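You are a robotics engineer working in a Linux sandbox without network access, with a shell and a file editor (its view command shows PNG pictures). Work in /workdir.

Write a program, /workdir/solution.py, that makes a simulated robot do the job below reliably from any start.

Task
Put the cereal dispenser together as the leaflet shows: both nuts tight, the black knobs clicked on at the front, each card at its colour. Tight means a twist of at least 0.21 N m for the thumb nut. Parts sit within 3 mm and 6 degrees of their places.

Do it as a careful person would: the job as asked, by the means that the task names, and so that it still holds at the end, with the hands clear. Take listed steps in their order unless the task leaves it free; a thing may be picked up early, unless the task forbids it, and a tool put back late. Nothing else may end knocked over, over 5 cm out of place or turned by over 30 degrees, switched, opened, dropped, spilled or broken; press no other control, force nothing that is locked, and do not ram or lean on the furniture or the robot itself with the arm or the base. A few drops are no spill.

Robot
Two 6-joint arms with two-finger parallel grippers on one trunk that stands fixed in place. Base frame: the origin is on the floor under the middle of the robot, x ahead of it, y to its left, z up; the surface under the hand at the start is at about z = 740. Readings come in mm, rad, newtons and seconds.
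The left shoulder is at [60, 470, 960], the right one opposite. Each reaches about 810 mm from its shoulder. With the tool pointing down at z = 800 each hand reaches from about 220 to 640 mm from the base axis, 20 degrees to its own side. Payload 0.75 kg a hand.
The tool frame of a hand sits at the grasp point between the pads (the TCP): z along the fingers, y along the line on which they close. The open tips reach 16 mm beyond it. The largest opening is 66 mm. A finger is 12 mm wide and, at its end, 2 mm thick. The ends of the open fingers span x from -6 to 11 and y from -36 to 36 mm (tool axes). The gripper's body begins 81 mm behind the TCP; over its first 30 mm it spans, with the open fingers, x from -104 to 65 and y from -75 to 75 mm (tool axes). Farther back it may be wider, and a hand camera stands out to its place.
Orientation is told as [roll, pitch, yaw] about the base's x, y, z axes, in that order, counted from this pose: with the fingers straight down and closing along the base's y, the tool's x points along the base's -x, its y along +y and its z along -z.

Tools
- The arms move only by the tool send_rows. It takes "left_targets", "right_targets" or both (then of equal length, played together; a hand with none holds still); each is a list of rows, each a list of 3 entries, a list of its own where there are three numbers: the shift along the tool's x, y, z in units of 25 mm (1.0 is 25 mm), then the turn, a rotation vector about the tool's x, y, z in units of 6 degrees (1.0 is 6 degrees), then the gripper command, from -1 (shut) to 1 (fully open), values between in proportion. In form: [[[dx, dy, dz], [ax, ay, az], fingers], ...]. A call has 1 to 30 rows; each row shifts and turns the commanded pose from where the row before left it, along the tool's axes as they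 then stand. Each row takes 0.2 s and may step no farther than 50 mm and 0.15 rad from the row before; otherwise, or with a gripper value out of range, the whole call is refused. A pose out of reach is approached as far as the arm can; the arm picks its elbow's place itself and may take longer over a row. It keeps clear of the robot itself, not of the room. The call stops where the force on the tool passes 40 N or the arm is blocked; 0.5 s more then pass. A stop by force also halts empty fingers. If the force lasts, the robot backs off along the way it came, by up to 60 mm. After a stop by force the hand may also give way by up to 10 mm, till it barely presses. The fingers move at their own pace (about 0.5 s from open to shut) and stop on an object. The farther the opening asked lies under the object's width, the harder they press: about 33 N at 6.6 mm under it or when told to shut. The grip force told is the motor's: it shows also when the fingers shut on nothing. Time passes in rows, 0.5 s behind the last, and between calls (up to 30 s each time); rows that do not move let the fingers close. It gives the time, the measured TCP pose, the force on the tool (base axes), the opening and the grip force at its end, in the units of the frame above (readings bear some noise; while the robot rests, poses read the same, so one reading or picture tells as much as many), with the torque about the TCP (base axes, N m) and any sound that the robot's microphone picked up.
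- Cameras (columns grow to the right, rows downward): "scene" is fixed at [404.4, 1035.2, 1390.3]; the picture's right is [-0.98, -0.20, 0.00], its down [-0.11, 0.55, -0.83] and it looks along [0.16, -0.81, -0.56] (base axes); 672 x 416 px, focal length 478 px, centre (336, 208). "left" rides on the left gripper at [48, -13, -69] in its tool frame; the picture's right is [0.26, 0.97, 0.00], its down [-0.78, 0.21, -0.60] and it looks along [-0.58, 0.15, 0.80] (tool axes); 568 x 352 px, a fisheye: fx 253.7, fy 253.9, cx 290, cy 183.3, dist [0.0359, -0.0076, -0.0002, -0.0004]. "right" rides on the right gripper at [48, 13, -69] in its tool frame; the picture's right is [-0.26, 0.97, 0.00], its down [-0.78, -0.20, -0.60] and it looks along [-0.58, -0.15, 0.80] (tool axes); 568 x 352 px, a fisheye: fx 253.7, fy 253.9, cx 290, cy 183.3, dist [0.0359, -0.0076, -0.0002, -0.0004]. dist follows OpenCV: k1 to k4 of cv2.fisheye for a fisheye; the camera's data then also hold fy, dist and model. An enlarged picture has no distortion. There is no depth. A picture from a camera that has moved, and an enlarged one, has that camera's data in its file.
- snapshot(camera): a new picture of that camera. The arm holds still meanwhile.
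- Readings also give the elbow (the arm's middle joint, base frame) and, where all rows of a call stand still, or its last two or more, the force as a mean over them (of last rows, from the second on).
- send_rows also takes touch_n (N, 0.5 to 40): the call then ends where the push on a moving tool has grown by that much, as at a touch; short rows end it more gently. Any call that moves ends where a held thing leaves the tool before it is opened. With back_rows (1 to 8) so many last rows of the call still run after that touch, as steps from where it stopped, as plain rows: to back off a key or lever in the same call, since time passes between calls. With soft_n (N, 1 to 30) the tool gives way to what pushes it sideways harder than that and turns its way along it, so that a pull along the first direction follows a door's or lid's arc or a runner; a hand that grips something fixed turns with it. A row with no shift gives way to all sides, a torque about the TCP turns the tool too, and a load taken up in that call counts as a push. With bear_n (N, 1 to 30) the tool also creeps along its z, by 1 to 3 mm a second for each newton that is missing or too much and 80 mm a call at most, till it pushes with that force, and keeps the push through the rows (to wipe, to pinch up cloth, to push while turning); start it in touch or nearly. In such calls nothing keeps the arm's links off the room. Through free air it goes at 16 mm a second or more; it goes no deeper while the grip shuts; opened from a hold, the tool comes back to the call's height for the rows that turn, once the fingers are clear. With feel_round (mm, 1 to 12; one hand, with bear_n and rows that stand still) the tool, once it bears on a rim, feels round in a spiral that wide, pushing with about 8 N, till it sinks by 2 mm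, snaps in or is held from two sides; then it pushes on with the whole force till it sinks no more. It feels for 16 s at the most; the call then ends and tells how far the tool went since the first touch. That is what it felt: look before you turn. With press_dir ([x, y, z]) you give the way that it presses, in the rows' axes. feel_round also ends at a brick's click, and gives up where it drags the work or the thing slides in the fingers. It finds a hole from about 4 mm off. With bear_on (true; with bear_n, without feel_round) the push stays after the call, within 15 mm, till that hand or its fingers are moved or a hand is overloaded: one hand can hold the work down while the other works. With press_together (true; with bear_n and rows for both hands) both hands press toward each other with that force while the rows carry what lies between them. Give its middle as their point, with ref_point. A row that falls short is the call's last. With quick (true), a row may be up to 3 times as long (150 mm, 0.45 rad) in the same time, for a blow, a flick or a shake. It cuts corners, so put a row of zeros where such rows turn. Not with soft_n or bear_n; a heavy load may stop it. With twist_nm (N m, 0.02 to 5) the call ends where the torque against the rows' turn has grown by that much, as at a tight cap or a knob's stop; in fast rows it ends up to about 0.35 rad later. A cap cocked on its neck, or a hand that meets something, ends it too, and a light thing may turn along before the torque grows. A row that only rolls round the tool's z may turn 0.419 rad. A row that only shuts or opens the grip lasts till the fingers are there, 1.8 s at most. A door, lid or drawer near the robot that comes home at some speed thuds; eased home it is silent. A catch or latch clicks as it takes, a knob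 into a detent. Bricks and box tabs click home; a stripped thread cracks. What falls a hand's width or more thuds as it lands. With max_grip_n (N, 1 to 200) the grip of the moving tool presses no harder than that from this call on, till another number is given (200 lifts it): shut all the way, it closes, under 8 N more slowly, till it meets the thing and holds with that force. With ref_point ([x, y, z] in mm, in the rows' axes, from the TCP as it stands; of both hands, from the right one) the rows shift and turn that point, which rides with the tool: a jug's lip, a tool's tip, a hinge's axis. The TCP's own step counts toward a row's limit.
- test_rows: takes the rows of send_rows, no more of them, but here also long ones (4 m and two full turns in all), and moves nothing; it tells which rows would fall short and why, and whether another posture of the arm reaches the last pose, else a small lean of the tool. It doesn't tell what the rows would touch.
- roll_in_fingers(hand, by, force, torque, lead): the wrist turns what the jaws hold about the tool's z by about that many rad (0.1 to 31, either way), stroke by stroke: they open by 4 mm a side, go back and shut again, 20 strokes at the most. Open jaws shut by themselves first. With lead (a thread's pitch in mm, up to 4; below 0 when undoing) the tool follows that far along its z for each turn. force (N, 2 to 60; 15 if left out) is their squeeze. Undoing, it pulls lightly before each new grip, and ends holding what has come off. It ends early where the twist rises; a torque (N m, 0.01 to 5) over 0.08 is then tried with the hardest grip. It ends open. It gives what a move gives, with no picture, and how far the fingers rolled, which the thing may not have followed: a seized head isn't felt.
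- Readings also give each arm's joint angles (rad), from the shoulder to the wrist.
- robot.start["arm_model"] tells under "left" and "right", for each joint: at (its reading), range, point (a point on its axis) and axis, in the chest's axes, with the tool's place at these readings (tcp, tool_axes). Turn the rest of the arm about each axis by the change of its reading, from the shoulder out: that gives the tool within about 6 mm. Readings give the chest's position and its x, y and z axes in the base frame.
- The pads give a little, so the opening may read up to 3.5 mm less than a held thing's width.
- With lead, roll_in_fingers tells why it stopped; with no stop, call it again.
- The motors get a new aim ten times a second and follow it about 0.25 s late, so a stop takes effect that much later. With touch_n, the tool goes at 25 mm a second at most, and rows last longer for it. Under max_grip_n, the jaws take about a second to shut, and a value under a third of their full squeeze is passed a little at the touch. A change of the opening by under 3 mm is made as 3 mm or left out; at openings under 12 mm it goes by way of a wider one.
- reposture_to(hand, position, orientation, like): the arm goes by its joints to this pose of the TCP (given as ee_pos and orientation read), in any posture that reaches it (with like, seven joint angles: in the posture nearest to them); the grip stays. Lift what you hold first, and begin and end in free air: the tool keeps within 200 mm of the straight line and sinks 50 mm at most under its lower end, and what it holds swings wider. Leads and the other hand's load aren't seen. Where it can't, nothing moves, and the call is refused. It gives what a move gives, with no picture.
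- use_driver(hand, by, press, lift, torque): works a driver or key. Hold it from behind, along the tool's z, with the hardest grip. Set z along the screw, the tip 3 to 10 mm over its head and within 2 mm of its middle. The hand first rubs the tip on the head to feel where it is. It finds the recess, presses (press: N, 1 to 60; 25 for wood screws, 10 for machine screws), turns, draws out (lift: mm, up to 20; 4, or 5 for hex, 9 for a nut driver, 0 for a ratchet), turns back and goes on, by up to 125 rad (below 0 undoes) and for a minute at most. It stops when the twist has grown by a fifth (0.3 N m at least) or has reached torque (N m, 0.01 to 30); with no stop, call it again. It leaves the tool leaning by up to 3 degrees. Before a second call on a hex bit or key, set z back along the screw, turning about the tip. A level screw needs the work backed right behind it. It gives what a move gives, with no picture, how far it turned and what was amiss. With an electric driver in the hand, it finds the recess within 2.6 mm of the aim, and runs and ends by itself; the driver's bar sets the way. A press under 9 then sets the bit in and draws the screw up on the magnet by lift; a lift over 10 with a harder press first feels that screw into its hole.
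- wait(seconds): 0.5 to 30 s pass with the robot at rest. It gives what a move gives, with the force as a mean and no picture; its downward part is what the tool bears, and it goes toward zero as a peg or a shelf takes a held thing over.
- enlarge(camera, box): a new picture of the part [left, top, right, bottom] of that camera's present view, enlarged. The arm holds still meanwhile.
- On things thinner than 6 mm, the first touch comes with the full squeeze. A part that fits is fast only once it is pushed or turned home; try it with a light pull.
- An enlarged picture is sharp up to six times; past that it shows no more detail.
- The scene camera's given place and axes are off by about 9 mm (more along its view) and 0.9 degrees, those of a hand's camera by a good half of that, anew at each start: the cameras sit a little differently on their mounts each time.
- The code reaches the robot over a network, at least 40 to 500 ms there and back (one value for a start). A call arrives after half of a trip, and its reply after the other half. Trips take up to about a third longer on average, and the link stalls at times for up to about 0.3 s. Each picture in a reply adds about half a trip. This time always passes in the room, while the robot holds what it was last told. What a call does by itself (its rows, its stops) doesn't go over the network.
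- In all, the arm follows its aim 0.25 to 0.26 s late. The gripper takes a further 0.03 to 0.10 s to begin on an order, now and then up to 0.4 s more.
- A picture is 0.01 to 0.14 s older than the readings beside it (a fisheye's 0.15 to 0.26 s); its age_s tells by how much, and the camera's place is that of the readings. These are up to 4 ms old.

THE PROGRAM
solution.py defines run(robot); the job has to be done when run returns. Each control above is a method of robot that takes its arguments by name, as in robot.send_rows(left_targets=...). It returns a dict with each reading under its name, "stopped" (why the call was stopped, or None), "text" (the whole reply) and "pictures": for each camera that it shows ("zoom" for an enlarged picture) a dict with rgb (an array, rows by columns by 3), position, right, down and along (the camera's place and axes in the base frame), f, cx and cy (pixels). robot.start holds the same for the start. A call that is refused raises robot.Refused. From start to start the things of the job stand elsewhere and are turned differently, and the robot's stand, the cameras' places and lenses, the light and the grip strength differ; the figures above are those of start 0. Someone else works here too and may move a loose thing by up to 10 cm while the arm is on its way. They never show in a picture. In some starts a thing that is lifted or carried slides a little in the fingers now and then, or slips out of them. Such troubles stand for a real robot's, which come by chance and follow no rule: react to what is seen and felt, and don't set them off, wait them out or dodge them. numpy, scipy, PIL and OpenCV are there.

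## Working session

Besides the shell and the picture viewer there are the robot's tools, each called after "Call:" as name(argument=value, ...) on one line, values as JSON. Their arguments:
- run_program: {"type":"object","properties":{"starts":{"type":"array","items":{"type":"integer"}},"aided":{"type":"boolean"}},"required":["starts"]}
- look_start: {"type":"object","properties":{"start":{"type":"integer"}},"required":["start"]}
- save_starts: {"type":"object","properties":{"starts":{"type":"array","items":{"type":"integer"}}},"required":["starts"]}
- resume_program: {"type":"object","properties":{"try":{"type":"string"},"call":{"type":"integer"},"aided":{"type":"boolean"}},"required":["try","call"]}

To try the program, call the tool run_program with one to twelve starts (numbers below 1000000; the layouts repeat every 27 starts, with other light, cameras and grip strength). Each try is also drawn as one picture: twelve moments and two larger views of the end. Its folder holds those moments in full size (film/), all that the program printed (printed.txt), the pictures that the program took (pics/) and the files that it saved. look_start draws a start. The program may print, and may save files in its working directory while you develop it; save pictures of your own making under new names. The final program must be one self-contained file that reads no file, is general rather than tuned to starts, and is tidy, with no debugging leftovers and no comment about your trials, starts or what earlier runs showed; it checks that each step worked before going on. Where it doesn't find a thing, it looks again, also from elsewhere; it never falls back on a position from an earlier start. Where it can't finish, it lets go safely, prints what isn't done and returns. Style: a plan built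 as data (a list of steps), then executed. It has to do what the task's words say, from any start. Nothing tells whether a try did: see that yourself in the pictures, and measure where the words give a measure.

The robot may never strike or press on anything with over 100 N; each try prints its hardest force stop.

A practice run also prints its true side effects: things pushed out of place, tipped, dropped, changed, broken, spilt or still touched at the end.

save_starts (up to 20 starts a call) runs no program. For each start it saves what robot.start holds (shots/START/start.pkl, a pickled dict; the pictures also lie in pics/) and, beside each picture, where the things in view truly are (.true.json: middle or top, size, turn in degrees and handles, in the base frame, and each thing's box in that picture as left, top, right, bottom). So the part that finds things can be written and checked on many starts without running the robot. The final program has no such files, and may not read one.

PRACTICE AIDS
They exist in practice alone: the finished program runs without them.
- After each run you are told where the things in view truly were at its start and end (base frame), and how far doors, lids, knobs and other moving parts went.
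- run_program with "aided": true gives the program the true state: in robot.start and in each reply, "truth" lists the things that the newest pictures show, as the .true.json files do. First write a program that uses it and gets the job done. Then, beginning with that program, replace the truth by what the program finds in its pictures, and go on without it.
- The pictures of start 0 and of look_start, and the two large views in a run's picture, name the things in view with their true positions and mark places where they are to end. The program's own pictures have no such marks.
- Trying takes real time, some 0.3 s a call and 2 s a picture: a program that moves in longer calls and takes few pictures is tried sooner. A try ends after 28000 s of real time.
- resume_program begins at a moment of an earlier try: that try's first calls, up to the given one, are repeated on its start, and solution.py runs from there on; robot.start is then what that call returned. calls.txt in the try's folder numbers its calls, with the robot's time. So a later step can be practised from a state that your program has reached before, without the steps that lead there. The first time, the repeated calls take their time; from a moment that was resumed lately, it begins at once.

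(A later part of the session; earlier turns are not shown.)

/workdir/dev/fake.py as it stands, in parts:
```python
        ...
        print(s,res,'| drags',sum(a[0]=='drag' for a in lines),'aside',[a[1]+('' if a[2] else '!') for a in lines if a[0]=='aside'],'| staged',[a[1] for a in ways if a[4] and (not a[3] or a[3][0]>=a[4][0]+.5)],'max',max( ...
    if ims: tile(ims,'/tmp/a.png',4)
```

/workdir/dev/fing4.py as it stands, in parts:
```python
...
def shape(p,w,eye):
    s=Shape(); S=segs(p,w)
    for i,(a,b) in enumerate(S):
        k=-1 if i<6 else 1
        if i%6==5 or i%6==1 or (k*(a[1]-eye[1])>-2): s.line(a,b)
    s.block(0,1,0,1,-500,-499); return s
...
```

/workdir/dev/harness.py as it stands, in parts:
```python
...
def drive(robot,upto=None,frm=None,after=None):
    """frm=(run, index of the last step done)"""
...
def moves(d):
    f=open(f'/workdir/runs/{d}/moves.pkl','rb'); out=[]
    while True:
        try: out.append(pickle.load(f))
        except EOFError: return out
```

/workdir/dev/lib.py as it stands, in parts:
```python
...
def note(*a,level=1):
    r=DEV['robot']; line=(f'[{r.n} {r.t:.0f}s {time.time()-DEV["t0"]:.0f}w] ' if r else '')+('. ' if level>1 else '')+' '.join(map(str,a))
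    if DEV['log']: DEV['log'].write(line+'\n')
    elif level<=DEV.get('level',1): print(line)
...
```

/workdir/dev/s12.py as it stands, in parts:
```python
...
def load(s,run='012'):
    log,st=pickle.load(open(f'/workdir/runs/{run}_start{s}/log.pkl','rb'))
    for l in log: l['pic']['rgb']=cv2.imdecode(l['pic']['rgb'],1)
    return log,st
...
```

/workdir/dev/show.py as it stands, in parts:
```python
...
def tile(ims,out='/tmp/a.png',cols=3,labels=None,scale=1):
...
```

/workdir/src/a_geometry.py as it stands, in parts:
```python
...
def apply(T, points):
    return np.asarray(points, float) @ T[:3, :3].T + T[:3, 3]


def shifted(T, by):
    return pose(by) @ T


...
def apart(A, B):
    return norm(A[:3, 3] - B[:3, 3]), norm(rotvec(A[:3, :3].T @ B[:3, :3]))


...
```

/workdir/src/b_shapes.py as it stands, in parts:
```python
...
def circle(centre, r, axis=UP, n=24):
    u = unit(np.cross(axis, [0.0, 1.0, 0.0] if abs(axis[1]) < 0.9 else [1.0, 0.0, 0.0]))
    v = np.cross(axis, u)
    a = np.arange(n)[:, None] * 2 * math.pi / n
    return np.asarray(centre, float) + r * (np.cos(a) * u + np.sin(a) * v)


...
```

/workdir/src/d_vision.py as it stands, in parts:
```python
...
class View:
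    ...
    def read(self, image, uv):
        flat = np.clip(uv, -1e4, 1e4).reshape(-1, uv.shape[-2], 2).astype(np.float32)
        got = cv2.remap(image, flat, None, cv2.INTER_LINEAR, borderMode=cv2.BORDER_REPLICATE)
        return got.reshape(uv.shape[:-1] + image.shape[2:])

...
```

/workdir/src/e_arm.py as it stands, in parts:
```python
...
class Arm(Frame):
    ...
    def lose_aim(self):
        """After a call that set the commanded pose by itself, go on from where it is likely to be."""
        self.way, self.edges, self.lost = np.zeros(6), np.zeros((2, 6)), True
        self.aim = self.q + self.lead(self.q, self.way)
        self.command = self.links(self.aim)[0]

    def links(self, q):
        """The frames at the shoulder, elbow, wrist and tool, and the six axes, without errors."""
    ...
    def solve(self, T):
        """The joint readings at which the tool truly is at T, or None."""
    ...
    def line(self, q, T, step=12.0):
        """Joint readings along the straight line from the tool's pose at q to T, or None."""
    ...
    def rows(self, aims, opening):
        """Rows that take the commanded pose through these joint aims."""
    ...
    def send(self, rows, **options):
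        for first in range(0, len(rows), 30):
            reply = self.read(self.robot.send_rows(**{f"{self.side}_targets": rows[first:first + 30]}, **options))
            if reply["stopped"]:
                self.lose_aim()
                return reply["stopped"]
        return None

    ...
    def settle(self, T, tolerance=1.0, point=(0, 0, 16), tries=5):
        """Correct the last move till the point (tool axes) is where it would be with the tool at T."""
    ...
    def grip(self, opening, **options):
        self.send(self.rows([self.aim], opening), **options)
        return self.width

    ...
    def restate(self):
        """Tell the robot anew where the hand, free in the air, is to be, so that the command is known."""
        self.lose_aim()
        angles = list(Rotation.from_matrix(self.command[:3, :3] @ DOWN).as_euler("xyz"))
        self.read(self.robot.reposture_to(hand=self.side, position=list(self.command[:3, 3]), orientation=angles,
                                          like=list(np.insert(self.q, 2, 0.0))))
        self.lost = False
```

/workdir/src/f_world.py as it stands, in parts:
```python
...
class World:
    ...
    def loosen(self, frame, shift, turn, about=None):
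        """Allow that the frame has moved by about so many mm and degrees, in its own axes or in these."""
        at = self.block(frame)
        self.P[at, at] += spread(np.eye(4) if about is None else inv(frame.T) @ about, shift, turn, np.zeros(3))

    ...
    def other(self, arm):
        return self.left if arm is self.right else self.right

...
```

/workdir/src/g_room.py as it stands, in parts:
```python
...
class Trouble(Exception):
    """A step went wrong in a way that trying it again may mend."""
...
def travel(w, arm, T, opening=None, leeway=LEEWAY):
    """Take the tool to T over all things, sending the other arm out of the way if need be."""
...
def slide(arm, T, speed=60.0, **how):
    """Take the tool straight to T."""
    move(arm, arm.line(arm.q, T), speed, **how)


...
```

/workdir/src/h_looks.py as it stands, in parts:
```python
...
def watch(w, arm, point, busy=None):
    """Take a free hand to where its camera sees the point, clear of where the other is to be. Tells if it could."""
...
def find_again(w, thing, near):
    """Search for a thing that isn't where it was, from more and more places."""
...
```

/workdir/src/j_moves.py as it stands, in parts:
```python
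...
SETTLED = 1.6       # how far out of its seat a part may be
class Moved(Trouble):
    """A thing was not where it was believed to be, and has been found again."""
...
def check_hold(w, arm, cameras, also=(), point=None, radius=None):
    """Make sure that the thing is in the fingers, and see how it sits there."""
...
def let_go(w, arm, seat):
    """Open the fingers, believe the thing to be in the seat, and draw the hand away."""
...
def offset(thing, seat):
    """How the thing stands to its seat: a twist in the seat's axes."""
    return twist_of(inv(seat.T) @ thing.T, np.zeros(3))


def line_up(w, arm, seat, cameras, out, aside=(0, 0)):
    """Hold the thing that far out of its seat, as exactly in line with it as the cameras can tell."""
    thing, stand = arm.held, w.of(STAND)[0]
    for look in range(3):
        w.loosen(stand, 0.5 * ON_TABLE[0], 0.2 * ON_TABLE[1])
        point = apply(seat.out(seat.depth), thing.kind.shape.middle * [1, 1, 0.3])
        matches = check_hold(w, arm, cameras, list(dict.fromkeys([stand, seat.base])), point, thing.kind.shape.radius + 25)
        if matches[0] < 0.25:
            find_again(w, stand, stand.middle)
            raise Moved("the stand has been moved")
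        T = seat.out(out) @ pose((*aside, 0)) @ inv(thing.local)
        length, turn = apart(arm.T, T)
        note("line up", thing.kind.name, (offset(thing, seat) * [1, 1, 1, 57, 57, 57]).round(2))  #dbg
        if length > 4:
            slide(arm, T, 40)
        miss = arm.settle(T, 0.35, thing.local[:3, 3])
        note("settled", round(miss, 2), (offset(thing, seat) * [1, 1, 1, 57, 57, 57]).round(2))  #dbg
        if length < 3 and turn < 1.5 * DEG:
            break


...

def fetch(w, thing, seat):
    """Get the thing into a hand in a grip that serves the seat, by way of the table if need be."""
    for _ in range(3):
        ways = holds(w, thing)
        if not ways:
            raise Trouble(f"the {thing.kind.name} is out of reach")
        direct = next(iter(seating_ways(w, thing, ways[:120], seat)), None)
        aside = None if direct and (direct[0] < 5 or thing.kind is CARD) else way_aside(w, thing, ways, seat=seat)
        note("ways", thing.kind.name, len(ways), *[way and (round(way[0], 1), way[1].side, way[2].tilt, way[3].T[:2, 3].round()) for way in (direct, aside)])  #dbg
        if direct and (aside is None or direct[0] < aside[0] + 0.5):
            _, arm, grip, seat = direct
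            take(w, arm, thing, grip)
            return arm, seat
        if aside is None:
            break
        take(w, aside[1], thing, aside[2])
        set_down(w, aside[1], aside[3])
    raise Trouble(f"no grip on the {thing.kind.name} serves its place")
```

```bash
cd /workdir/runs; cut -d']' -f2- 016_start43/log.txt
```

```text
 arrived [   0.0    0.0    0.0    0.0    0.0    0.0] [   0.0    0.0    0.0] aim-q [   2.2   -4.3   17.7   -2.9  -21.2    4.4] [-14.9 -23.3  -5.3]
 wait [   0.0    2.0   -2.0    0.0    0.0    0.0] [   0.1    0.1   -0.3] aim-q [   2.2   -6.3   19.7   -2.9  -21.2    4.4] [-14.2 -21.6  -4.3]
 wait [   0.0    2.0   -2.0    0.0    0.0    0.0] [   0.1    0.1   -0.3] aim-q [   2.2   -6.3   19.7   -2.9  -21.2    4.4] [-13.7 -21.6  -3.2]
 wait [   0.0    2.0   -2.0    0.0    0.0    0.0] [   0.1    0.1   -0.3] aim-q [   2.2   -6.3   19.7   -2.9  -21.2    4.4] [-13.5 -20.5  -4.3]
 zero1 [   0.0    2.0   -2.0    0.0    0.0    0.0] [   0.1    0.1   -0.3] aim-q [   2.2   -6.3   19.7   -2.9  -21.2    4.4] [-14.3 -21.   -4.3]
 zero1 [   0.0    2.0   -2.0    0.0    0.0    0.0] [   0.1    0.1   -0.2] aim-q [   2.2   -6.3   19.7   -2.9  -21.2    4.4] [-14.3 -20.6  -3.5]
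 zero1 [   0.0    2.0   -2.0    0.0    0.0    0.0] [   0.1    0.1   -0.2] aim-q [   2.2   -6.3   19.7   -2.9  -21.2    4.4] [-13.2 -21.4  -3.6]
 zero1 [   0.0    2.0   -2.0    0.0    0.0    0.0] [   0.1    0.1   -0.2] aim-q [   2.2   -6.3   19.7   -2.9  -21.2    4.4] [-13.5 -21.1  -4.5]
 zero1 [   0.0    2.0   -2.0    0.0    0.0    0.0] [   0.1    0.1   -0.2] aim-q [   2.2   -6.3   19.7   -2.9  -21.2    4.4] [-13.9 -20.8  -3.8]
 zero1 [   0.0    2.0   -2.0    0.0    0.0    0.0] [   0.1    0.1   -0.2] aim-q [   2.2   -6.3   19.7   -2.9  -21.2    4.4] [-13.5 -20.7  -4. ]
 zero1 [   0.0    2.0   -2.0    0.0    0.0    0.0] [   0.1    0.1   -0.2] aim-q [   2.2   -6.3   19.7   -2.9  -21.2    4.4] [-13.3 -20.3  -4. ]
 zero1 [   0.0    2.0   -2.0    0.0    0.0    0.0] [   0.1    0.1   -0.2] aim-q [   2.2   -6.3   19.7   -2.9  -21.2    4.4] [-13.9 -21.1  -3.4]
 zero10 [   0.0    2.0   -2.0    0.0    0.0    0.0] [   0.1    0.1   -0.2] aim-q [   2.2   -6.3   19.7   -2.9  -21.2    4.4] [-13.2 -21.   -4.2]
 zero10 [   0.0    2.0   -2.0    0.0    0.0    0.0] [   0.1    0.1   -0.2] aim-q [   2.2   -6.3   19.7   -2.9  -21.2    4.4] [-13.6 -20.1  -3.1]
 zero10 [   0.0    2.0   -2.0    0.0    0.0    0.0] [   0.1    0.1   -0.2] aim-q [   2.2   -6.3   19.7   -2.9  -21.2    4.4] [-13.8 -21.2  -4.2]
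 zero10 [   0.0    2.0   -2.0    0.0    0.0    0.0] [   0.1    0.1   -0.2] aim-q [   2.2   -6.3   19.7   -2.9  -21.2    4.4] [-13.7 -21.5  -3.6]
 tiny [   0.0    2.0   -2.0    0.0    0.0    0.0] [   0.1    0.1   -0.2] aim-q [   2.2   -6.3   19.7   -2.9  -21.2    4.4] [-13.4 -21.7  -3.5]
 tiny [   0.0    2.0   -2.0    0.0    0.0    0.0] [   0.1    0.1   -0.2] aim-q [   2.2   -6.3   19.7   -2.9  -21.2    4.4] [-13.2 -20.9  -3.1]
 tiny [   0.0    2.0   -2.0    0.0    0.0    0.0] [   0.1    0.1   -0.2] aim-q [   2.2   -6.3   19.7   -2.9  -21.2    4.4] [-12.9 -20.8  -3.4]
 tiny [   0.0    2.0   -2.0    0.0    0.0    0.0] [   0.1    0.1   -0.2] aim-q [   2.2   -6.3   19.7   -2.9  -21.2    4.4] [-14.  -20.4  -4.2]
 tiny [   0.0    2.0   -2.0    0.0    0.0    0.0] [   0.1    0.1   -0.2] aim-q [   2.2   -6.3   19.7   -2.9  -21.2    4.4] [-13.2 -20.4  -4.2]
 tiny [   0.0    2.0   -2.0    0.0    0.0    0.0] [   0.1    0.1   -0.2] aim-q [   2.2   -6.3   19.7   -2.9  -21.2    4.4] [-12.7 -20.7  -4.1]
 tiny [   0.0    2.0   -2.0    0.0    0.0    0.0] [   0.1    0.1   -0.2] aim-q [   2.2   -6.3   19.7   -2.9  -21.2    4.4] [-13.2 -20.2  -3.9]
 tiny [   0.0    2.0   -2.0    0.0    0.0    0.0] [   0.1    0.1   -0.2] aim-q [   2.2   -6.3   19.7   -2.9  -21.2    4.4] [-13.3 -20.7  -2.3]
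 j1 +1 [   2.0    2.0   -2.0    0.0   -4.0    2.0] [   0.6    0.9   -0.1] aim-q [   2.2   -6.3   19.7   -2.9  -17.2    2.4] [1.1 1.9 3.6]
 j1 +1 [   4.0    2.0   -2.0    0.0   -6.0    0.0] [  -0.4    1.6    0.0] aim-q [   2.2   -6.3   19.7   -2.9  -15.2    4.4] [-13.5 -21.7  -4.9]
 j1 +1 [   5.0    2.0   -2.0    0.0   -4.0    0.0] [  -1.4    2.6   -0.1] aim-q [   3.2   -6.3   19.7   -2.9  -17.2    4.4] [-1.  -3.4  1.9]
 j1 +1 [   9.0    2.0   -2.0    0.0   -4.0    0.0] [  -3.3    4.0    0.0] aim-q [   1.2   -6.3   19.7   -2.9  -17.2    4.4] [-11.5 -18.8  -3.9]
 j1 +1 [  11.0    2.0   -2.0    0.0   -4.0    2.0] [  -3.9    4.6    0.0] aim-q [   1.2   -6.3   19.7   -2.9  -17.2    2.4] [-2.9 -3.8  1. ]
 j1 +1 [  11.0    2.0    0.0    0.0   -7.0    2.0] [  -4.0    5.3   -0.9] aim-q [   3.2   -6.3   17.7   -2.9  -14.2    2.4] [5.2 8.8 5.2]
 j1 +1 [  14.0    2.0    0.0    0.0   -7.0    2.0] [  -5.3    5.7   -0.7] aim-q [   2.2   -6.3   17.7   -2.9  -14.2    2.4] [-2.2 -4.1  0.8]
 j1 +1 [  16.0    2.0    0.0    0.0   -7.0    2.0] [  -6.1    6.5   -0.7] aim-q [   2.2   -6.3   17.7   -2.9  -14.2    2.4] [-4.  -7.4 -0.2]
 j1 +1 [  18.0    2.0    0.0    0.0   -6.0    2.0] [  -7.6    7.3   -0.7] aim-q [   2.2   -6.3   17.7   -2.9  -15.2    2.4] [ -6.1 -10.8  -1.4]
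 wait  [  18.0    2.0    0.0    0.0   -6.0    2.0] [  -7.6    7.3   -0.7] aim-q [   2.2   -6.3   17.7   -2.9  -15.2    2.4] [ -5.9 -11.   -1.5]
 j1 -1 [  18.0    2.0    0.0    0.0   -6.0    2.0] [  -7.6    7.3   -0.7] aim-q [   0.2   -6.3   17.7   -2.9  -15.2    2.4] [-11.9 -17.6  -3.1]
 j1 -1 [  18.0    2.0    0.0    0.0   -6.0    0.0] [  -7.5    7.3   -0.7] aim-q [  -1.8   -6.3   17.7   -2.9  -15.2    4.4] [1.8 4.5 3.2]
 j1 -1 [  18.0    2.0    0.0    0.0   -6.0    2.0] [  -7.1    7.0   -0.8] aim-q [  -3.8   -6.3   17.7   -2.9  -15.2    2.4] [-2.9 -5.4  1. ]
 j1 -1 [  16.0    2.0    7.0    0.0  -11.0    0.0] [  -6.6    6.1   -3.0] aim-q [  -3.8   -6.3   10.7   -2.9  -10.2    4.4] [-1.3 -0.9  1.6]
 j1 -1 [  12.0    2.0    5.0    0.0  -11.0    2.0] [  -5.1    5.4   -2.7] aim-q [  -1.8   -6.3   12.7   -2.9  -10.2    2.4] [1.8 4.3 3.9]
 j1 -1 [  11.0    3.0   11.0    0.0  -16.0    2.0] [  -3.7    4.4   -4.5] aim-q [  -2.8   -7.3    6.7   -2.9   -5.2    2.4] [ 7.9 13.   4.3]
 j1 -1 [   9.0    2.0   12.0    0.0  -18.0    2.0] [  -3.3    4.0   -4.7] aim-q [  -2.8   -6.3    5.7   -2.9   -3.2    2.4] [-4.4 -5.4 -1. ]
 j1 -1 [   7.0    2.0   12.0    0.0  -18.0    2.0] [  -2.2    3.0   -4.6] aim-q [  -2.8   -6.3    5.7   -2.9   -3.2    2.4] [ -7.6 -11.1  -2.7]
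 j1 -1 [   4.0    2.0   12.0    0.0  -18.0    2.0] [  -1.0    2.2   -4.7] aim-q [  -1.8   -6.3    5.7   -2.9   -3.2    2.4] [ -7.9 -11.7  -2.5]
 wait  [   4.0    2.0   12.0    0.0  -18.0    2.0] [  -1.0    2.2   -4.7] aim-q [  -1.8   -6.3    5.7   -2.9   -3.2    2.4] [ -7.7 -11.5  -2.7]
 j3 +1 [   4.0    3.0   12.0    0.0  -18.0    2.0] [  -1.0    2.3   -4.8] aim-q [  -1.8   -7.3    9.7   -2.9   -3.2    2.4] [-1.7 -1.4  0.1]
 j3 +1 [   4.0    3.0   16.0    0.0  -16.0    2.0] [  -1.4    1.5   -6.2] aim-q [  -1.8   -7.3    9.7   -2.9   -5.2    2.4] [ 8.2 13.1  5.3]
 j3 +1 [   4.0    3.0   30.0    0.0  -25.0    2.0] [  -1.9    1.0  -11.1] aim-q [  -1.8   -7.3   -0.3   -2.9    3.8    2.4] [ 9.2 14.1  3. ]
 j3 +1 [   4.0    3.0   32.0    0.0  -19.0    2.0] [  -2.8   -0.2  -11.4] aim-q [  -1.8   -7.3    1.7   -2.9   -2.2    2.4] [-5.9 -8.7 -2. ]
 j3 +1 [   4.0    3.0   40.0    0.0  -25.0    2.0] [  -3.2   -0.9  -15.1] aim-q [  -1.8   -7.3   -2.3   -2.9    3.8    2.4] [ 9.9 17.3  4.2]
 j3 +1 [   4.0    3.0   42.0    0.0  -21.0    5.0] [  -3.7   -1.4  -15.4] aim-q [  -1.8   -7.3   -0.3   -2.9   -0.2   -0.6] [ 9.8 15.4  4.9]
 j3 +1 [   4.0    5.0   47.0    0.0  -25.0    5.0] [  -4.1   -2.2  -18.0] aim-q [  -1.8   -9.3   -1.3   -2.9    3.8   -0.6] [10.  17.1  4.9]
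 j3 +1 [   4.0    5.0   54.0    0.0  -25.0    3.0] [  -4.8   -3.1  -20.3] aim-q [  -1.8   -9.3   -4.3   -2.9    3.8    1.4] [10.6 17.4  4.1]
 j3 +1 [   4.0    5.0   58.0    0.0  -25.0    2.0] [  -5.3   -3.8  -21.3] aim-q [  -1.8   -9.3   -4.3   -2.9    3.8    2.4] [-3.9 -6.4 -2.6]
 wait  [   4.0    5.0   58.0    0.0  -23.0    2.0] [  -5.4   -3.8  -21.3] aim-q [  -1.8   -9.3   -4.3   -2.9    1.8    2.4] [-4.3 -5.7 -3. ]
 j3 -1 [   4.0    3.0   44.0    0.0  -12.0   -2.0] [  -4.8   -3.6  -16.4] aim-q [  -1.8   -7.3    5.7   -2.9   -9.2    6.4] [-14.6 -19.   -4.8]
 j3 -1 [   4.0    3.0   44.0    0.0  -12.0    2.0] [  -4.5   -3.8  -16.3] aim-q [  -1.8   -7.3    1.7   -2.9   -9.2    2.4] [ -9.3 -14.5  -3. ]
 j3 -1 [   4.0    3.0   37.0   -2.0  -11.0    2.0] [  -3.2   -2.8  -13.7] aim-q [  -1.8   -7.3    4.7   -0.9  -10.2    2.4] [ -7.5 -11.7  -3.3]
 j3 -1 [   4.0    3.0   33.0    0.0  -12.0    2.0] [  -3.3   -2.1  -12.6] aim-q [  -1.8   -7.3    4.7   -2.9   -9.2    2.4] [-12.6 -19.5  -5.4]
 j3 -1 [   4.0    2.0   18.0    0.0   -4.0    0.0] [  -2.4   -1.1   -6.8] aim-q [  -1.8   -6.3   15.7   -2.9  -17.2    4.4] [-14.6 -20.8  -4.3]
 j3 -1 [   4.0    2.0   16.0    0.0   -4.0    0.0] [  -2.3   -0.9   -6.2] aim-q [  -1.8   -6.3   13.7   -2.9  -17.2    4.4] [-15.2 -22.5  -4.7]
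 j3 -1 [   4.0    3.0   12.0    0.0  -14.0    0.0] [  -1.2    1.3   -5.5] aim-q [  -1.8   -7.3   13.7   -2.9   -7.2    4.4] [ 7.7 11.9  3.7]
 j3 -1 [   4.0    3.0   14.0    2.0  -14.0    0.0] [  -1.3    1.4   -5.5] aim-q [  -1.8   -7.3    7.7   -4.9   -7.2    4.4] [-2.9 -5.  -1.1]
 j3 -1 [   4.0    2.0    7.0    2.0   -7.0    0.0] [  -1.2    1.2   -3.4] aim-q [  -1.8   -6.3   10.7   -4.9  -14.2    4.4] [-14.8 -22.5  -6.5]
 wait  [   4.0    2.0    7.0    2.0   -7.0    0.0] [  -1.2    1.2   -3.3] aim-q [  -1.8   -6.3   10.7   -4.9  -14.2    4.4] [-15.8 -22.1  -5.7]
 j2 +1 [   2.0    3.0    7.0    2.0  -14.0    0.0] [  -0.3    2.0   -3.0] aim-q [   0.2    0.7   10.7   -4.9   -7.2    4.4] [3.4 7.4 5.1]
 j2 +1 [   2.0    9.0   11.0   -2.0  -16.0    7.0] [   0.0    1.1   -7.8] aim-q [   0.2    2.7    6.7   -0.9   -5.2   -2.6] [ -6.5 -10.3  -0.9]
 j2 +1 [   2.0   12.0   12.0   -3.0  -19.0    7.0] [   0.6    1.6   -9.8] aim-q [   0.2    7.7    5.7    0.1   -2.2   -2.6] [3.5 6.2 5.5]
 j2 +1 [   2.0   26.0    5.0   -2.0  -12.0    3.0] [  -0.1    1.2  -17.4] aim-q [   0.2    1.7   12.7   -0.9   -9.2    1.4] [0.9 2.6 4.4]
 j2 +1 [   4.0   28.0   16.0    0.0  -23.0    3.0] [  -0.7    1.7  -20.6] aim-q [  -1.8    7.7    1.7   -2.9    1.8    1.4] [4.4 7.1 5.3]
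 j2 +1 [   4.0   37.0   16.0   -3.0  -23.0    3.0] [  -0.7    1.0  -25.9] aim-q [  -1.8    6.7    1.7    0.1    1.8    1.4] [-1.5 -2.3  3. ]
 j2 +1 [   4.0   45.0   18.0   -2.0  -19.0    2.0] [  -1.5   -0.1  -32.1] aim-q [  -1.8    6.7   -0.3   -0.9   -2.2    2.4] [-10.6 -16.7  -2.1]
 j2 +1 [   4.0   58.0   14.0   -2.0  -16.0    2.0] [  -1.7   -0.7  -38.7] aim-q [  -1.8    1.7    3.7   -0.9   -5.2    2.4] [-15.2 -24.1  -3.8]
 j2 +1 [   4.0   61.0   30.0   -3.0  -32.0    3.0] [  -2.0   -0.8  -45.3] aim-q [  -1.8    6.7  -12.3    0.1   10.8    1.4] [ 7.6 10.3  4.8]
 wait  [   4.0   61.0   26.0   -3.0  -23.0    5.0] [  -2.4   -1.7  -43.8] aim-q [  -1.8    6.7   -8.3    0.1    1.8   -0.6] [-15.2 -24.5  -3.3]
 j2 -1 [   4.0   61.0   21.0   -3.0  -19.0    5.0] [  -2.1   -1.7  -43.0] aim-q [  -1.8   -1.3   -3.3    0.1   -2.2   -0.6] [-6.3 -8.1 -0.9]
 j2 -1 [   2.0   61.0   11.0   -2.0  -14.0    0.0] [  -1.5   -0.4  -39.3] aim-q [   0.2   -9.3    6.7   -0.9   -7.2    4.4] [-1.4 -0.6  1.5]
 j2 -1 [   2.0   61.0   11.0    0.0  -11.0   -2.0] [  -1.3   -1.9  -39.2] aim-q [   0.2  -17.3    6.7   -2.9  -10.2    6.4] [-12.3 -18.   -5.4]
 j2 -1 [   2.0   61.0   12.0   -2.0  -16.0    0.0] [  -1.0   -1.2  -39.9] aim-q [   0.2  -25.3    5.7   -0.9   -5.2    4.4] [-3.6 -6.4 -3.7]
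 j2 -1 [   2.0   59.0   19.0   -2.0  -21.0    0.0] [  -0.8   -1.5  -41.2] aim-q [   0.2  -31.3   -1.3   -0.9   -0.2    4.4] [16.8 28.   1.2]
 j2 -1 [   0.0   52.0   16.0   -2.0  -23.0   -2.0] [  -0.2   -0.4  -36.0] aim-q [   2.2  -32.3    1.7   -0.9    1.8    6.4] [17.4 27.5  1.2]
 j2 -1 [   0.0   47.0    7.0    0.0   -9.0    0.0] [  -0.3   -1.2  -30.2] aim-q [   2.2  -35.3   10.7   -2.9  -12.2    4.4] [-6.5 -9.1 -6.1]
 j2 -1 [   0.0   37.0   18.0   -2.0  -21.0   -2.0] [   0.1   -0.2  -26.4] aim-q [   2.2  -33.3   -0.3   -0.9   -0.2    6.4] [17.  26.3  3.2]
 j2 -1 [   0.0   33.0   12.0    0.0  -12.0   -2.0] [   0.0   -1.0  -23.0] aim-q [   2.2  -37.3    5.7   -2.9   -9.2    6.4] [11.7 20.   0.2]
 wait  [   0.0   30.0   12.0    0.0  -18.0   -2.0] [   0.5   -0.1  -21.4] aim-q [   2.2  -34.3    5.7   -2.9   -3.2    6.4] [17.5 27.8  2. ]
 j5 +1 [   0.0   30.0   12.0    0.0  -18.0   -2.0] [   0.5   -0.1  -21.4] aim-q [   2.2  -34.3    5.7   -2.9   -0.2    6.4] [16.7 26.9  3. ]
 j5 +1 [   0.0   28.0   18.0    0.0  -19.0   -2.0] [   0.3   -0.3  -21.4] aim-q [   2.2  -32.3   -0.3   -2.9    3.8    6.4] [17.6 26.   3. ]
 j5 +1 [   0.0   26.0   16.0   -2.0   -7.0    2.0] [  -0.6   -2.0  -19.7] aim-q [   2.2  -30.3    1.7   -0.9   -5.2    2.4] [ 7.1  8.6 -1.4]
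 j5 +1 [   0.0   26.0   21.0   -3.0  -11.0    3.0] [  -0.6   -2.2  -21.9] aim-q [   2.2  -30.3   -3.3    0.1    1.8    1.4] [18.2 26.5  2.4]
 j5 +1 [   0.0   24.0   25.0   -3.0   -6.0    5.0] [  -1.5   -3.8  -22.2] aim-q [   2.2  -28.3   -7.3    0.1   -0.2   -0.6] [-1.5 -3.8 -6.2]
 j5 +1 [   0.0   24.0   25.0   -3.0   -6.0    5.0] [  -1.5   -3.9  -22.2] aim-q [   2.2  -28.3   -7.3    0.1    2.8   -0.6] [-1.9 -4.2 -7. ]
 j5 +1 [   0.0   24.0   23.0   -3.0   -6.0    3.0] [  -1.4   -3.9  -22.1] aim-q [   2.2  -28.3   -5.3    0.1    5.8    1.4] [ 7.  10.3 -2.9]
 j5 +1 [   0.0   24.0   14.0   -3.0    7.0    3.0] [  -1.6   -4.5  -19.0] aim-q [   2.2  -28.3    3.7    0.1   -4.2    1.4] [ -6.6 -11.2  -6.5]
 j5 +1 [   0.0   24.0   14.0   -3.0    7.0    3.0] [  -1.6   -4.4  -19.0] aim-q [   2.2  -28.3    3.7    0.1   -1.2    1.4] [ 4.8  6.4 -1.8]
 wait  [   0.0   24.0   14.0   -3.0    7.0    3.0] [  -1.6   -4.4  -19.0] aim-q [   2.2  -28.3    3.7    0.1   -1.2    1.4] [ 5.5  6.5 -1.4]
 j5 -1 [   0.0   24.0   14.0   -3.0    7.0    3.0] [  -1.6   -4.4  -19.0] aim-q [   2.2  -28.3    3.7    0.1   -4.2    1.4] [ 5.   6.1 -2.5]
 j5 -1 [   0.0   24.0   14.0   -3.0    7.0    3.0] [  -1.6   -4.4  -19.0] aim-q [   2.2  -28.3    3.7    0.1   -7.2    1.4] [ 5.1  5.9 -2.4]
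 j5 -1 [   0.0   24.0    9.0   -3.0    5.0    3.0] [  -1.0   -3.1  -17.6] aim-q [   2.2  -28.3    8.7    0.1   -8.2    1.4] [13.3 18.6  1.4]
 j5 -1 [   0.0   24.0   11.0   -3.0    3.0    3.0] [  -1.0   -3.1  -17.6] aim-q [   2.2  -28.3    6.7    0.1   -9.2    1.4] [ 0.5  0.9 -2.7]
 j5 -1 [   0.0   24.0    7.0   -3.0   -2.0    3.0] [  -0.2   -1.9  -16.5] aim-q [   2.2  -28.3   10.7    0.1   -7.2    1.4] [14.2 22.7  3.4]
 j5 -1 [   0.0   24.0    7.0   -3.0   -2.0    5.0] [  -0.2   -1.9  -16.7] aim-q [   2.2  -28.3   10.7    0.1  -10.2   -0.6] [14.8 23.3  2.8]
 j5 -1 [   0.0   24.0    9.0   -3.0   -2.0    5.0] [  -0.2   -1.9  -16.7] aim-q [   2.2  -28.3    8.7    0.1  -13.2   -0.6] [-2.3 -2.1 -2.8]
 j5 -1 [   0.0   24.0   16.0   -3.0  -18.0    3.0] [   0.5   -0.8  -18.8] aim-q [   2.2  -28.3    1.7    0.1   -0.2    1.4] [ 9.9 15.5 -0.3]
 j5 -1 [   0.0   24.0   16.0   -3.0  -18.0    3.0] [   0.5   -0.8  -18.8] aim-q [   2.2  -28.3    1.7    0.1   -3.2    1.4] [ 5.7  8.  -0.3]
 wait  [   0.0   24.0   16.0   -3.0  -18.0    3.0] [   0.5   -0.8  -18.8] aim-q [   2.2  -28.3    1.7    0.1   -3.2    1.4] [ 6.2  8.7 -1.4]
 time: 141.4





left_gripper_width: 66.1
left_grasp_force: 0.1







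right_gripper_width: 29.9
right_grasp_force: 0.1



, [0.0, 1.0, 0.0], [0.0, 0.0, 1.0]]
```

```bash
cd /workdir; python - <<'E'
import re
s=open('src/j_moves.py').read()
old=s[s.index('def line_up('):s.index('def fetch(')]
new='''def line_up(w, arm, seat, cameras, out):
    """Hold the thing that far out of its seat, as exactly in line with it as the cameras can tell."""
    thing, stand = arm.held, w.of(STAND)[0]
    for look in range(3):
        w.loosen(stand, 0.5 * ON_TABLE[0], 0.2 * ON_TABLE[1])
        point = apply(seat.out(seat.depth), thing.kind.shape.middle * [1, 1, 0.3])
        matches = check_hold(w, arm, cameras, list(dict.fromkeys([stand, seat.base])), point, thing.kind.shape.radius + 25)
        if matches[0] < 0.25:
            find_again(w, stand, stand.middle)
            raise Moved("the stand has been moved")
        T = seat.out(out) @ inv(thing.local)
        length, turn = apart(arm.T, T)
        note("line up", thing.kind.name, (offset(thing, seat) * [1, 1, 1, 57, 57, 57]).round(2))  #dbg
        if length > 4:
            slide(arm, T, 40)
        miss = arm.settle(T, 0.7, thing.local[:3, 3], tries=3)
        note("settled", round(miss, 2), (offset(thing, seat) * [1, 1, 1, 57, 57, 57]).round(2))  #dbg
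        if length < 4 and turn < 1.5 * DEG:
            break


def feel(arm, seat, force, radius):
    """Bear the thing toward its seat and feel round till it sinks in."""
    way = arm.reading[:3, :3].T @ -seat.T[:3, 2]
    arm.send(arm.rows([arm.aim] * 2, 0), bear_n=force, feel_round=radius, press_dir=list(way))
    note("felt", (offset(arm.held, seat) * [1, 1, 1, 57, 57, 57]).round(2), arm.force, [l for l in arm.reply["text"].split("\\n") if not l.startswith(("left_", "right_", "chest", "time"))])  #dbg
    arm.lose_aim()


def insert(w, arm, seat):
    """Put the thing in the hand into its seat, with the other hand watching."""
    thing = arm.held
    watching = watch(w, w.other(arm), seat.out(seat.depth)[:3, 3], arm.solve(seat.T @ thing.grip.pose))
    travel(w, arm, seat.out(seat.depth + 18) @ inv(thing.local))
    cameras = [arm, None] + [w.other(arm)] * watching
    for attempt in range(4):
        line_up(w, arm, seat, cameras, seat.depth + 3.5)
        feel(arm, seat, 5, 3)
        check_hold(w, arm, cameras)
        miss = offset(thing, seat)
        note("seated", thing.kind.name, attempt, (miss * [1, 1, 1, 57, 57, 57]).round(2))  #dbg
        if miss[2] < SETTLED and norm(miss[3:5]) < 3 * DEG:
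            return let_go(w, arm, seat)
        slide(arm, shifted(arm.T, (seat.depth + 12 - offset(thing, seat)[2]) * UP), 25, learn=False)
        arm.restate()
    raise Trouble(f"the {thing.kind.name} didn't go into its place")


'''
s=s.replace(old,new)
open('src/j_moves.py','w').write(s)
E
cat > solution.py <<'E'
import sys
sys.path.insert(0,'/workdir/dev')
from harness import *
def run(robot):
    drive(robot,11,(15,1))
E
ls runs/015_start*/state*; rm dev/KEEP
```

```text
runs/015_start39/state_0_43.pkl
runs/015_start39/state_1_126.pkl
runs/015_start39/state_2_172.pkl
runs/015_start39/state_3_179.pkl
runs/015_start43/state_0_45.pkl
runs/015_start43/state_1_141.pkl
runs/015_start43/state_2_316.pkl
runs/015_start43/state_3_324.pkl
runs/015_start52/state_0_44.pkl
runs/015_start52/state_1_97.pkl
runs/015_start52/state_2_142.pkl
runs/015_start52/state_3_149.pkl
runs/015_start60/state_0_42.pkl
runs/015_start60/state_1_167.pkl
runs/015_start60/state_2_250.pkl
runs/015_start60/state_3_257.pkl
```

Call:
resume_program(try="015_start43", call=141)

```text
start 43: the program ran to its end; ended at 1166 s after 401 calls; force stops 0; side effects: cd base is still touched; cd tray is still touched; picture: runs/017_start43/film.png
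truly, at the start (base frame, mm): cereal stand middle [485.0, 80.0, 806.0], turned -90.0 degrees; crumb pan middle [261.0, 73.0, 749.0], turned -91.0 degrees; bridge board middle [352.0, 75.0, 746.0], turned -94.0 degrees; cereal chute middle [640.0, 101.0, 782.0], turned -136.0 degrees; paddle wheel middle [371.0, 263.0, 760.0], turned -90.0 degrees; cereal hopper middle [540.0, 312.0, 789.0], turned -97.0 degrees; hopper lid middle [486.0, 446.0, 756.0], turned -67.0 degrees; cereal chute middle [640.0, -13.0, 782.0], turned -125.0 degrees; paddle wheel middle [343.0, -134.0, 760.0], turned -92.0 degrees; cereal hopper middle [615.0, -169.0, 789.0], turned 125.0 degrees; hopper lid middle [569.0, -355.0, 756.0], turned -114.0 degrees; name card middle [320.0, -331.0, 766.0], turned -91.0 degrees; name card middle [368.0, -332.0, 766.0], turned -91.0 degrees; thumb nut middle [256.0, 260.0, 747.0], turned -112.0 degrees; wheel knob middle [359.0, 347.0, 751.0], turned 160.0 degrees; thumb nut middle [250.0, -124.0, 747.0], turned -97.0 degrees
truly, at the end (base frame, mm): cereal stand middle [423.0, 3.0, 806.0], turned -91.0 degrees; crumb pan middle [444.0, 2.0, 766.0], turned -88.0 degrees; bridge board middle [377.0, 536.0, 746.0], turned 16.0 degrees; cereal chute middle [640.0, 101.0, 782.0], turned -136.0 degrees; paddle wheel middle [371.0, 263.0, 760.0], turned -90.0 degrees; cereal hopper middle [540.0, 312.0, 789.0], turned -97.0 degrees; hopper lid middle [486.0, 446.0, 756.0], turned -67.0 degrees; cereal chute middle [640.0, -13.0, 782.0], turned -125.0 degrees; paddle wheel middle [466.0, -245.0, 760.0], turned -105.0 degrees; cereal hopper middle [615.0, -169.0, 789.0], turned 125.0 degrees; hopper lid middle [569.0, -355.0, 756.0], turned -114.0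 degrees; name card middle [320.0, -331.0, 766.0], turned -91.0 degrees; name card middle [368.0, -332.0, 766.0], turned -91.0 degrees; thumb nut middle [256.0, 260.0, 747.0], turned -112.0 degrees; wheel knob middle [359.0, 347.0, 751.0], turned 160.0 degrees; thumb nut middle [250.0, -124.0, 747.0], turned -97.0 degrees
crumb pan in its recess: the pan didn't go into its place
crumb pan in its recess: the pan didn't go into its place
crumb pan in its recess: the pan didn't go into its place
crumb pan in its recess: the pan didn't go into its place
crumb pan in its recess: the pan didn't go into its place
crumb pan in its recess: the pan didn't go into its place
```

```bash
cd /workdir/runs; grep -v '\] \. ' 017_start43/log.txt | grep -v CREEP| cut -c1-420 | head -60
```

```text
[141 0s 172w] STEP 2 crumb pan in its recess
[141 0s 172w] ways pan 22 (0.7, 'right', 20, array([447.,   1.])) None
[149 308s 182w] gripped pan right tilt 20 miss 0.6 width 55.1 of 55 26.0
[151 310s 184w] in hand pan [-2.5 -0.6  0.5 -1.4 -0.7  0.7] [0.59]
[157 328s 201w] in hand pan [ 0.1 -0.6 -1.  -2.4 -0.9  0.6] [0.48 0.57]
[157 328s 201w] line up pan [-1.18  3.73 22.2   1.66 -0.46  0.81]
[161 335s 205w] settled 0.74 [ 0.45 -0.59 10.58  0.05 -0.14 -0.37]
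[164 335s 208w] in hand pan [-1.  -0.3 -2.5 -3.2 -0.   0.5] [0.55 0.53]
[164 335s 208w] line up pan [ 0.52  1.13 10.89  1.05  0.73 -0.24]
[167 342s 212w] settled 1.27 [ 0.49 -1.17 11.67 -0.33  0.07  0.18]
[168 362s 233w] felt [  8.21 -11.5    4.11  -2.29  -2.46   3.22] [-9.4 -9.4  7.8] ["right joints allow a turn about the tool's z of: [3.84, -2.094]", 'the right tool went since the first touch: [3.5, -1.1, -4.0]']
[170 362s 235w] in hand pan [-2.3 -0.5 -4.9 -2.9  1.2  1.7] [0.55]
[170 362s 235w] seated pan 0 [  8.14 -11.14   6.72  -2.18  -1.19   2.09]
[175 366s 241w] in hand pan [-1.3 -0.6 -5.2 -3.5  0.3  1.9] [0.49 0.54]
[175 366s 241w] line up pan [ 4.99 -9.41  6.   -1.37 -1.11  2.13]
[179 374s 246w] settled 0.55 [-0.55  0.03  8.19  0.06  0.02  0.03]
[182 374s 249w] in hand pan [-2.6 -0.3 -6.4 -3.3  0.5  1.6] [0.54 0.55]
[182 374s 249w] line up pan [-0.    0.1   9.04 -0.14  0.25  0.02]
[182 374s 249w] settled 0.3 [-0.    0.1   9.04 -0.14  0.25  0.02]
[183 396s 268w] felt [  2.8  -16.01   2.81  -2.    -2.77  -3.4 ] [8.5 9.7 7.9] ["right joints allow a turn about the tool's z of: [3.84, -2.269]", 'the right tool went since the first touch: [11.7, -3.9, -3.1]']
[186 396s 271w] in hand pan [-3.3 -0.4 -8.7 -3.4  1.9  1.4] [0.55]
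[186 396s 271w] seated pan 1 [  2.38 -16.18   5.92  -2.07  -1.37  -3.21]
[191 401s 278w] in hand pan [-2.9 -0.2 -8.9 -3.3  1.   1. ] [0.53 0.52]
[191 401s 278w] line up pan [ -2.08 -15.45   5.62  -2.14  -0.99  -2.82]
[195 409s 282w] settled 0.67 [ 0.24  0.62  8.51 -0.15  0.23  0.21]
[198 409s 286w] in hand pan [-3.4 -0.  -9.8 -3.1  1.9  1.2] [0.54 0.59]
[198 409s 286w] line up pan [ 0.59  0.48  9.81 -0.24  1.01 -0.21]
[199 413s 287w] settled 0.45 [-0.25  0.09  9.56 -0.09  0.39 -0.16]
[200 432s 305w] felt [ 6.78 -3.36  5.44 -3.05 -3.33 -0.9 ] [ 0.  -5.6 11.7] ["right joints allow a turn about the tool's z of: [3.84, -2.094]", 'the right tool went since the first touch: [-0.8, -0.4, -0.8]']
[203 432s 309w] in hand pan [-2.  -0.3 -9.8 -3.6  3.1  1.2] [0.52]
[203 432s 309w] seated pan 2 [ 5.06 -3.87  5.19 -2.64 -2.1  -0.67]
[208 437s 315w] in hand pan [-2.7 -0.1 -9.2 -3.1  2.9  1. ] [0.57 0.53]
[208 437s 315w] line up pan [ 3.26 -2.12  5.91 -2.48 -1.5  -0.47]
[212 445s 321w] settled 0.89 [-0.82  0.35  8.79 -0.06  0.29  0.18]
[215 445s 325w] in hand pan [-3.8  0.  -9.9 -2.8  3.6  1.1] [0.56 0.59]
[215 445s 325w] line up pan [-0.13  0.79  9.48 -0.23  0.97 -0.16]
[216 449s 327w] settled 0.69 [-0.51  0.46  8.65 -0.15  0.42  0.  ]
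[217 468s 346w] felt [ 4.42 -3.54  5.61 -3.27 -3.15  0.04] [16.6 16.3  5.8] ["right joints allow a turn about the tool's z of: [4.014, -2.094]", 'the right tool went since the first touch: [-0.5, -1.4, -1.0]']
[220 468s 349w] in hand pan [-2.7 -0.  -9.9 -2.8  4.8  1.4] [0.55]
[220 468s 349w] seated pan 3 [ 3.07 -3.67  5.3  -3.16 -1.95 -0.21]
[222 473s 352w] TROUBLE crumb pan in its recess the pan didn't go into its place
[224 476s 355w] ways pan 1 (0.2, 'right', 20, array([446.,   2.])) None
[229 485s 365w] in hand pan [ -3.8   0.2 -10.   -2.    5.1   0.6] [0.51 0.49]
[229 485s 365w] line up pan [-0.95 -0.07 21.28 -0.85  0.67  0.72]
[230 489s 367w] settled 0.5 [-0.46 -0.21  8.95 -0.2   0.22 -0.3 ]
[233 489s 370w] in hand pan [ -3.4   0.2 -10.2  -1.9   5.1   0.5] [0.56 0.47]
[233 489s 370w] line up pan [-0.95 -0.69  9.14 -0.3   0.21 -0.28]
[235 493s 373w] settled 0.61 [-0.6  -0.13  8.73 -0.03  0.08  0.39]
[236 511s 390w] felt [ 1.42 -2.58  7.95 -1.57 -1.11  5.66] [-9.1 -9.6 10.2] ["right joints allow a turn about the tool's z of: [4.014, -1.92]", 'the right tool went since the first touch: [2.3, 1.0, -0.7]']
[239 511s 393w] in hand pan [ -3.   -0.  -10.6  -2.4   5.7   0.9] [0.49]
[239 511s 393w] seated pan 0 [ 0.75 -2.47  8.21 -1.01 -0.44  5.53]
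[244 516s 400w] in hand pan [-4.1  0.1 -9.9 -2.2  5.8  0.7] [0.54 0.5 ]
[244 516s 400w] line up pan [-1.47  0.01  8.61 -0.6   0.36  4.67]
[247 523s 405w] settled 0.38 [-0.15  0.35  8.69  0.08 -0.19 -0.14]
[250 523s 408w] in hand pan [ -4.1   0.1 -10.   -2.    5.7   0.6] [0.55 0.47]
[250 523s 408w] line up pan [ 0.34 -0.12  9.8  -0.23 -0.34 -0.19]
[250 523s 408w] settled 0.48 [ 0.34 -0.12  9.8  -0.23 -0.34 -0.19]
[251 545s 428w] felt [ 7.02 -7.44  7.11 -3.03 -3.07  1.81] [-0.5  0.5  6.3] ["right joints allow a turn about the tool's z of: [4.014, -1.92]", 'the right tool went since the first touch: [1.7, -0.7, -0.7]']
[254 545s 432w] in hand pan [ -3.7  -0.1 -10.   -2.    7.9   0.2] [0.51]
[254 545s 432w] seated pan 1 [ 6.43 -8.14  7.65 -3.27 -0.99  2.02]
```

```bash
cd /workdir/dev; cat > mv2.py <<'E'
from harness import *
class R: pass
r=R(); r.start=pickle.load(open('/workdir/shots/0/start.pkl','rb')); w=World(r)
import matplotlib
E
python -c "import matplotlib; print(matplotlib.__version__)"; cat > mv2.py <<'E'
from harness import *
class R: pass
r=R(); r.start=pickle.load(open('/workdir/shots/0/start.pkl','rb')); w=World(r)
def tau(arm,m):
    T,pts,axes=arm.links(m['q']); J=np.vstack([np.cross(axes,T[:3,3]-np.array(pts)).T/1000,np.array(axes).T])
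    return J.T@np.r_[m['force'],m['torque']]
ims=[]
for d in sys.argv[1:]:
  M=moves(d)
  for side in('left','right'):
    arm=getattr(w,side); ms=[m for m in M if m['side']==side and not m['stopped'] and not m['o']]
    if len(ms)<20: continue
    X=np.array([m['aim']-m['q'] for m in ms]); Y=np.array([tau(arm,m) for m in ms])
    print(d,side,len(ms))
    for j in range(6):
        im=np.full((200,260,3),255,np.uint8); sx=[.04,.06,.04,.03,.04,.03][j]; sy=[4,8,4,1,1,.4][j]
        cv2.line(im,(130,0),(130,200),(200,200,200)); cv2.line(im,(0,100),(260,100),(200,200,200)); cv2.rectangle(im,(0,0),(259,199),(0,0,0))
        for x,y,m in zip(X[:,j],Y[:,j],ms): cv2.circle(im,(int(130+x/sx*130),int(100-y/sy*100)),2,(255,0,0) if m['held'] else (0,0,255),-1)
        cv2.putText(im,f'J{j+1} x{sx} y{sy}',(3,14),0,.45,(0,0,0)); ims.append(im)
        a=np.polyfit(X[:,j],Y[:,j],1); print('  J',j+1,'k',a.round(2),'res',np.std(Y[:,j]-np.polyval(a,X[:,j])).round(3),'tau range',np.percentile(Y[:,j],[5,95]))
tile(ims,'/tmp/a.png',6)
E
python mv2.py 016_start43 015_start43 015_start60
```

```text
016_start43 right 93
  J 1 k [-95.54  -0.19] res 1.193 tau range [-1.85  1.95]
  J 2 k [15.38  0.86] res 2.469 tau range [-3.21  3.86]
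  J 3 k [265.36  -1.37] res 3.621 tau range [-6.52  6.08]
  J 4 k [-3.04  0.06] res 0.191 tau range [-0.24  0.34]
  J 5 k [-306.57   -1.91] res 2.512 tau range [-5.95  5.33]
  J 6 k [-1.55  0.  ] res 0.03 tau range [-0.06  0.05]
015_start43 left 58
  J 1 k [-125.42    0.24] res 0.976 tau range [-2.74  2.25]
  J 2 k [-110.26   -0.82] res 1.847 tau range [-3.57  5.92]
  J 3 k [-115.4    1.2] res 3.471 tau range [-3.72  6.33]
  J 4 k [-11.23  -0.09] res 0.406 tau range [-0.69  0.53]
  J 5 k [-139.33    0.  ] res 1.75 tau range [-3.06  3.58]
  J 6 k [-0.43  0.01] res 0.056 tau range [-0.07  0.11]
015_start43 right 152
  J 1 k [-88.63  -0.06] res 1.08 tau range [-1.91  1.48]
  J 2 k [-7.55  0.56] res 2.476 tau range [-2.95  4.35]
  J 3 k [-207.89    2.8 ] res 3.568 tau range [-6.12  6.72]
  J 4 k [-1.46 -0.09] res 0.296 tau range [-0.63  0.4 ]
  J 5 k [78.49  0.75] res 3.405 tau range [-5.71  5.11]
  J 6 k [-1.24 -0.01] res 0.041 tau range [-0.07  0.07]
015_start60 left 116
  J 1 k [-140.92    0.15] res 0.996 tau range [-1.61  2.04]
  J 2 k [-35.86   0.15] res 1.671 tau range [-2.72  3.86]
  J 3 k [-167.23    0.28] res 3.141 tau range [-4.69  5.14]
  J 4 k [-5.9  -0.13] res 0.238 tau range [-0.51  0.23]
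  J 5 k [-89.58  -0.11] res 2.672 tau range [-4.   3.6]
  J 6 k [-0.87 -0.01] res 0.049 tau range [-0.09  0.06]
015_start60 right 57
  J 1 k [-135.73    0.46] res 1.404 tau range [-3.62  3.46]
  J 2 k [-95.72  -0.95] res 1.552 tau range [-3.24  6.02]
  J 3 k [-212.89    1.27] res 2.594 tau range [-3.99  4.24]
  J 4 k [-13.96   0.07] res 0.411 tau range [-0.7   0.63]
  J 5 k [-221.37   -1.46] res 2.041 tau range [-4.22  3.32]
  J 6 k [ 1.76 -0.01] res 0.062 tau range [-0.1   0.08]Traceback (most recent call last):
  File "<string>", line 1, in <module>
    import matplotlib; print(matplotlib.__version__)
    ^^^^^^^^^^^^^^^^^
ModuleNotFoundError: No module named 'matplotlib'
```

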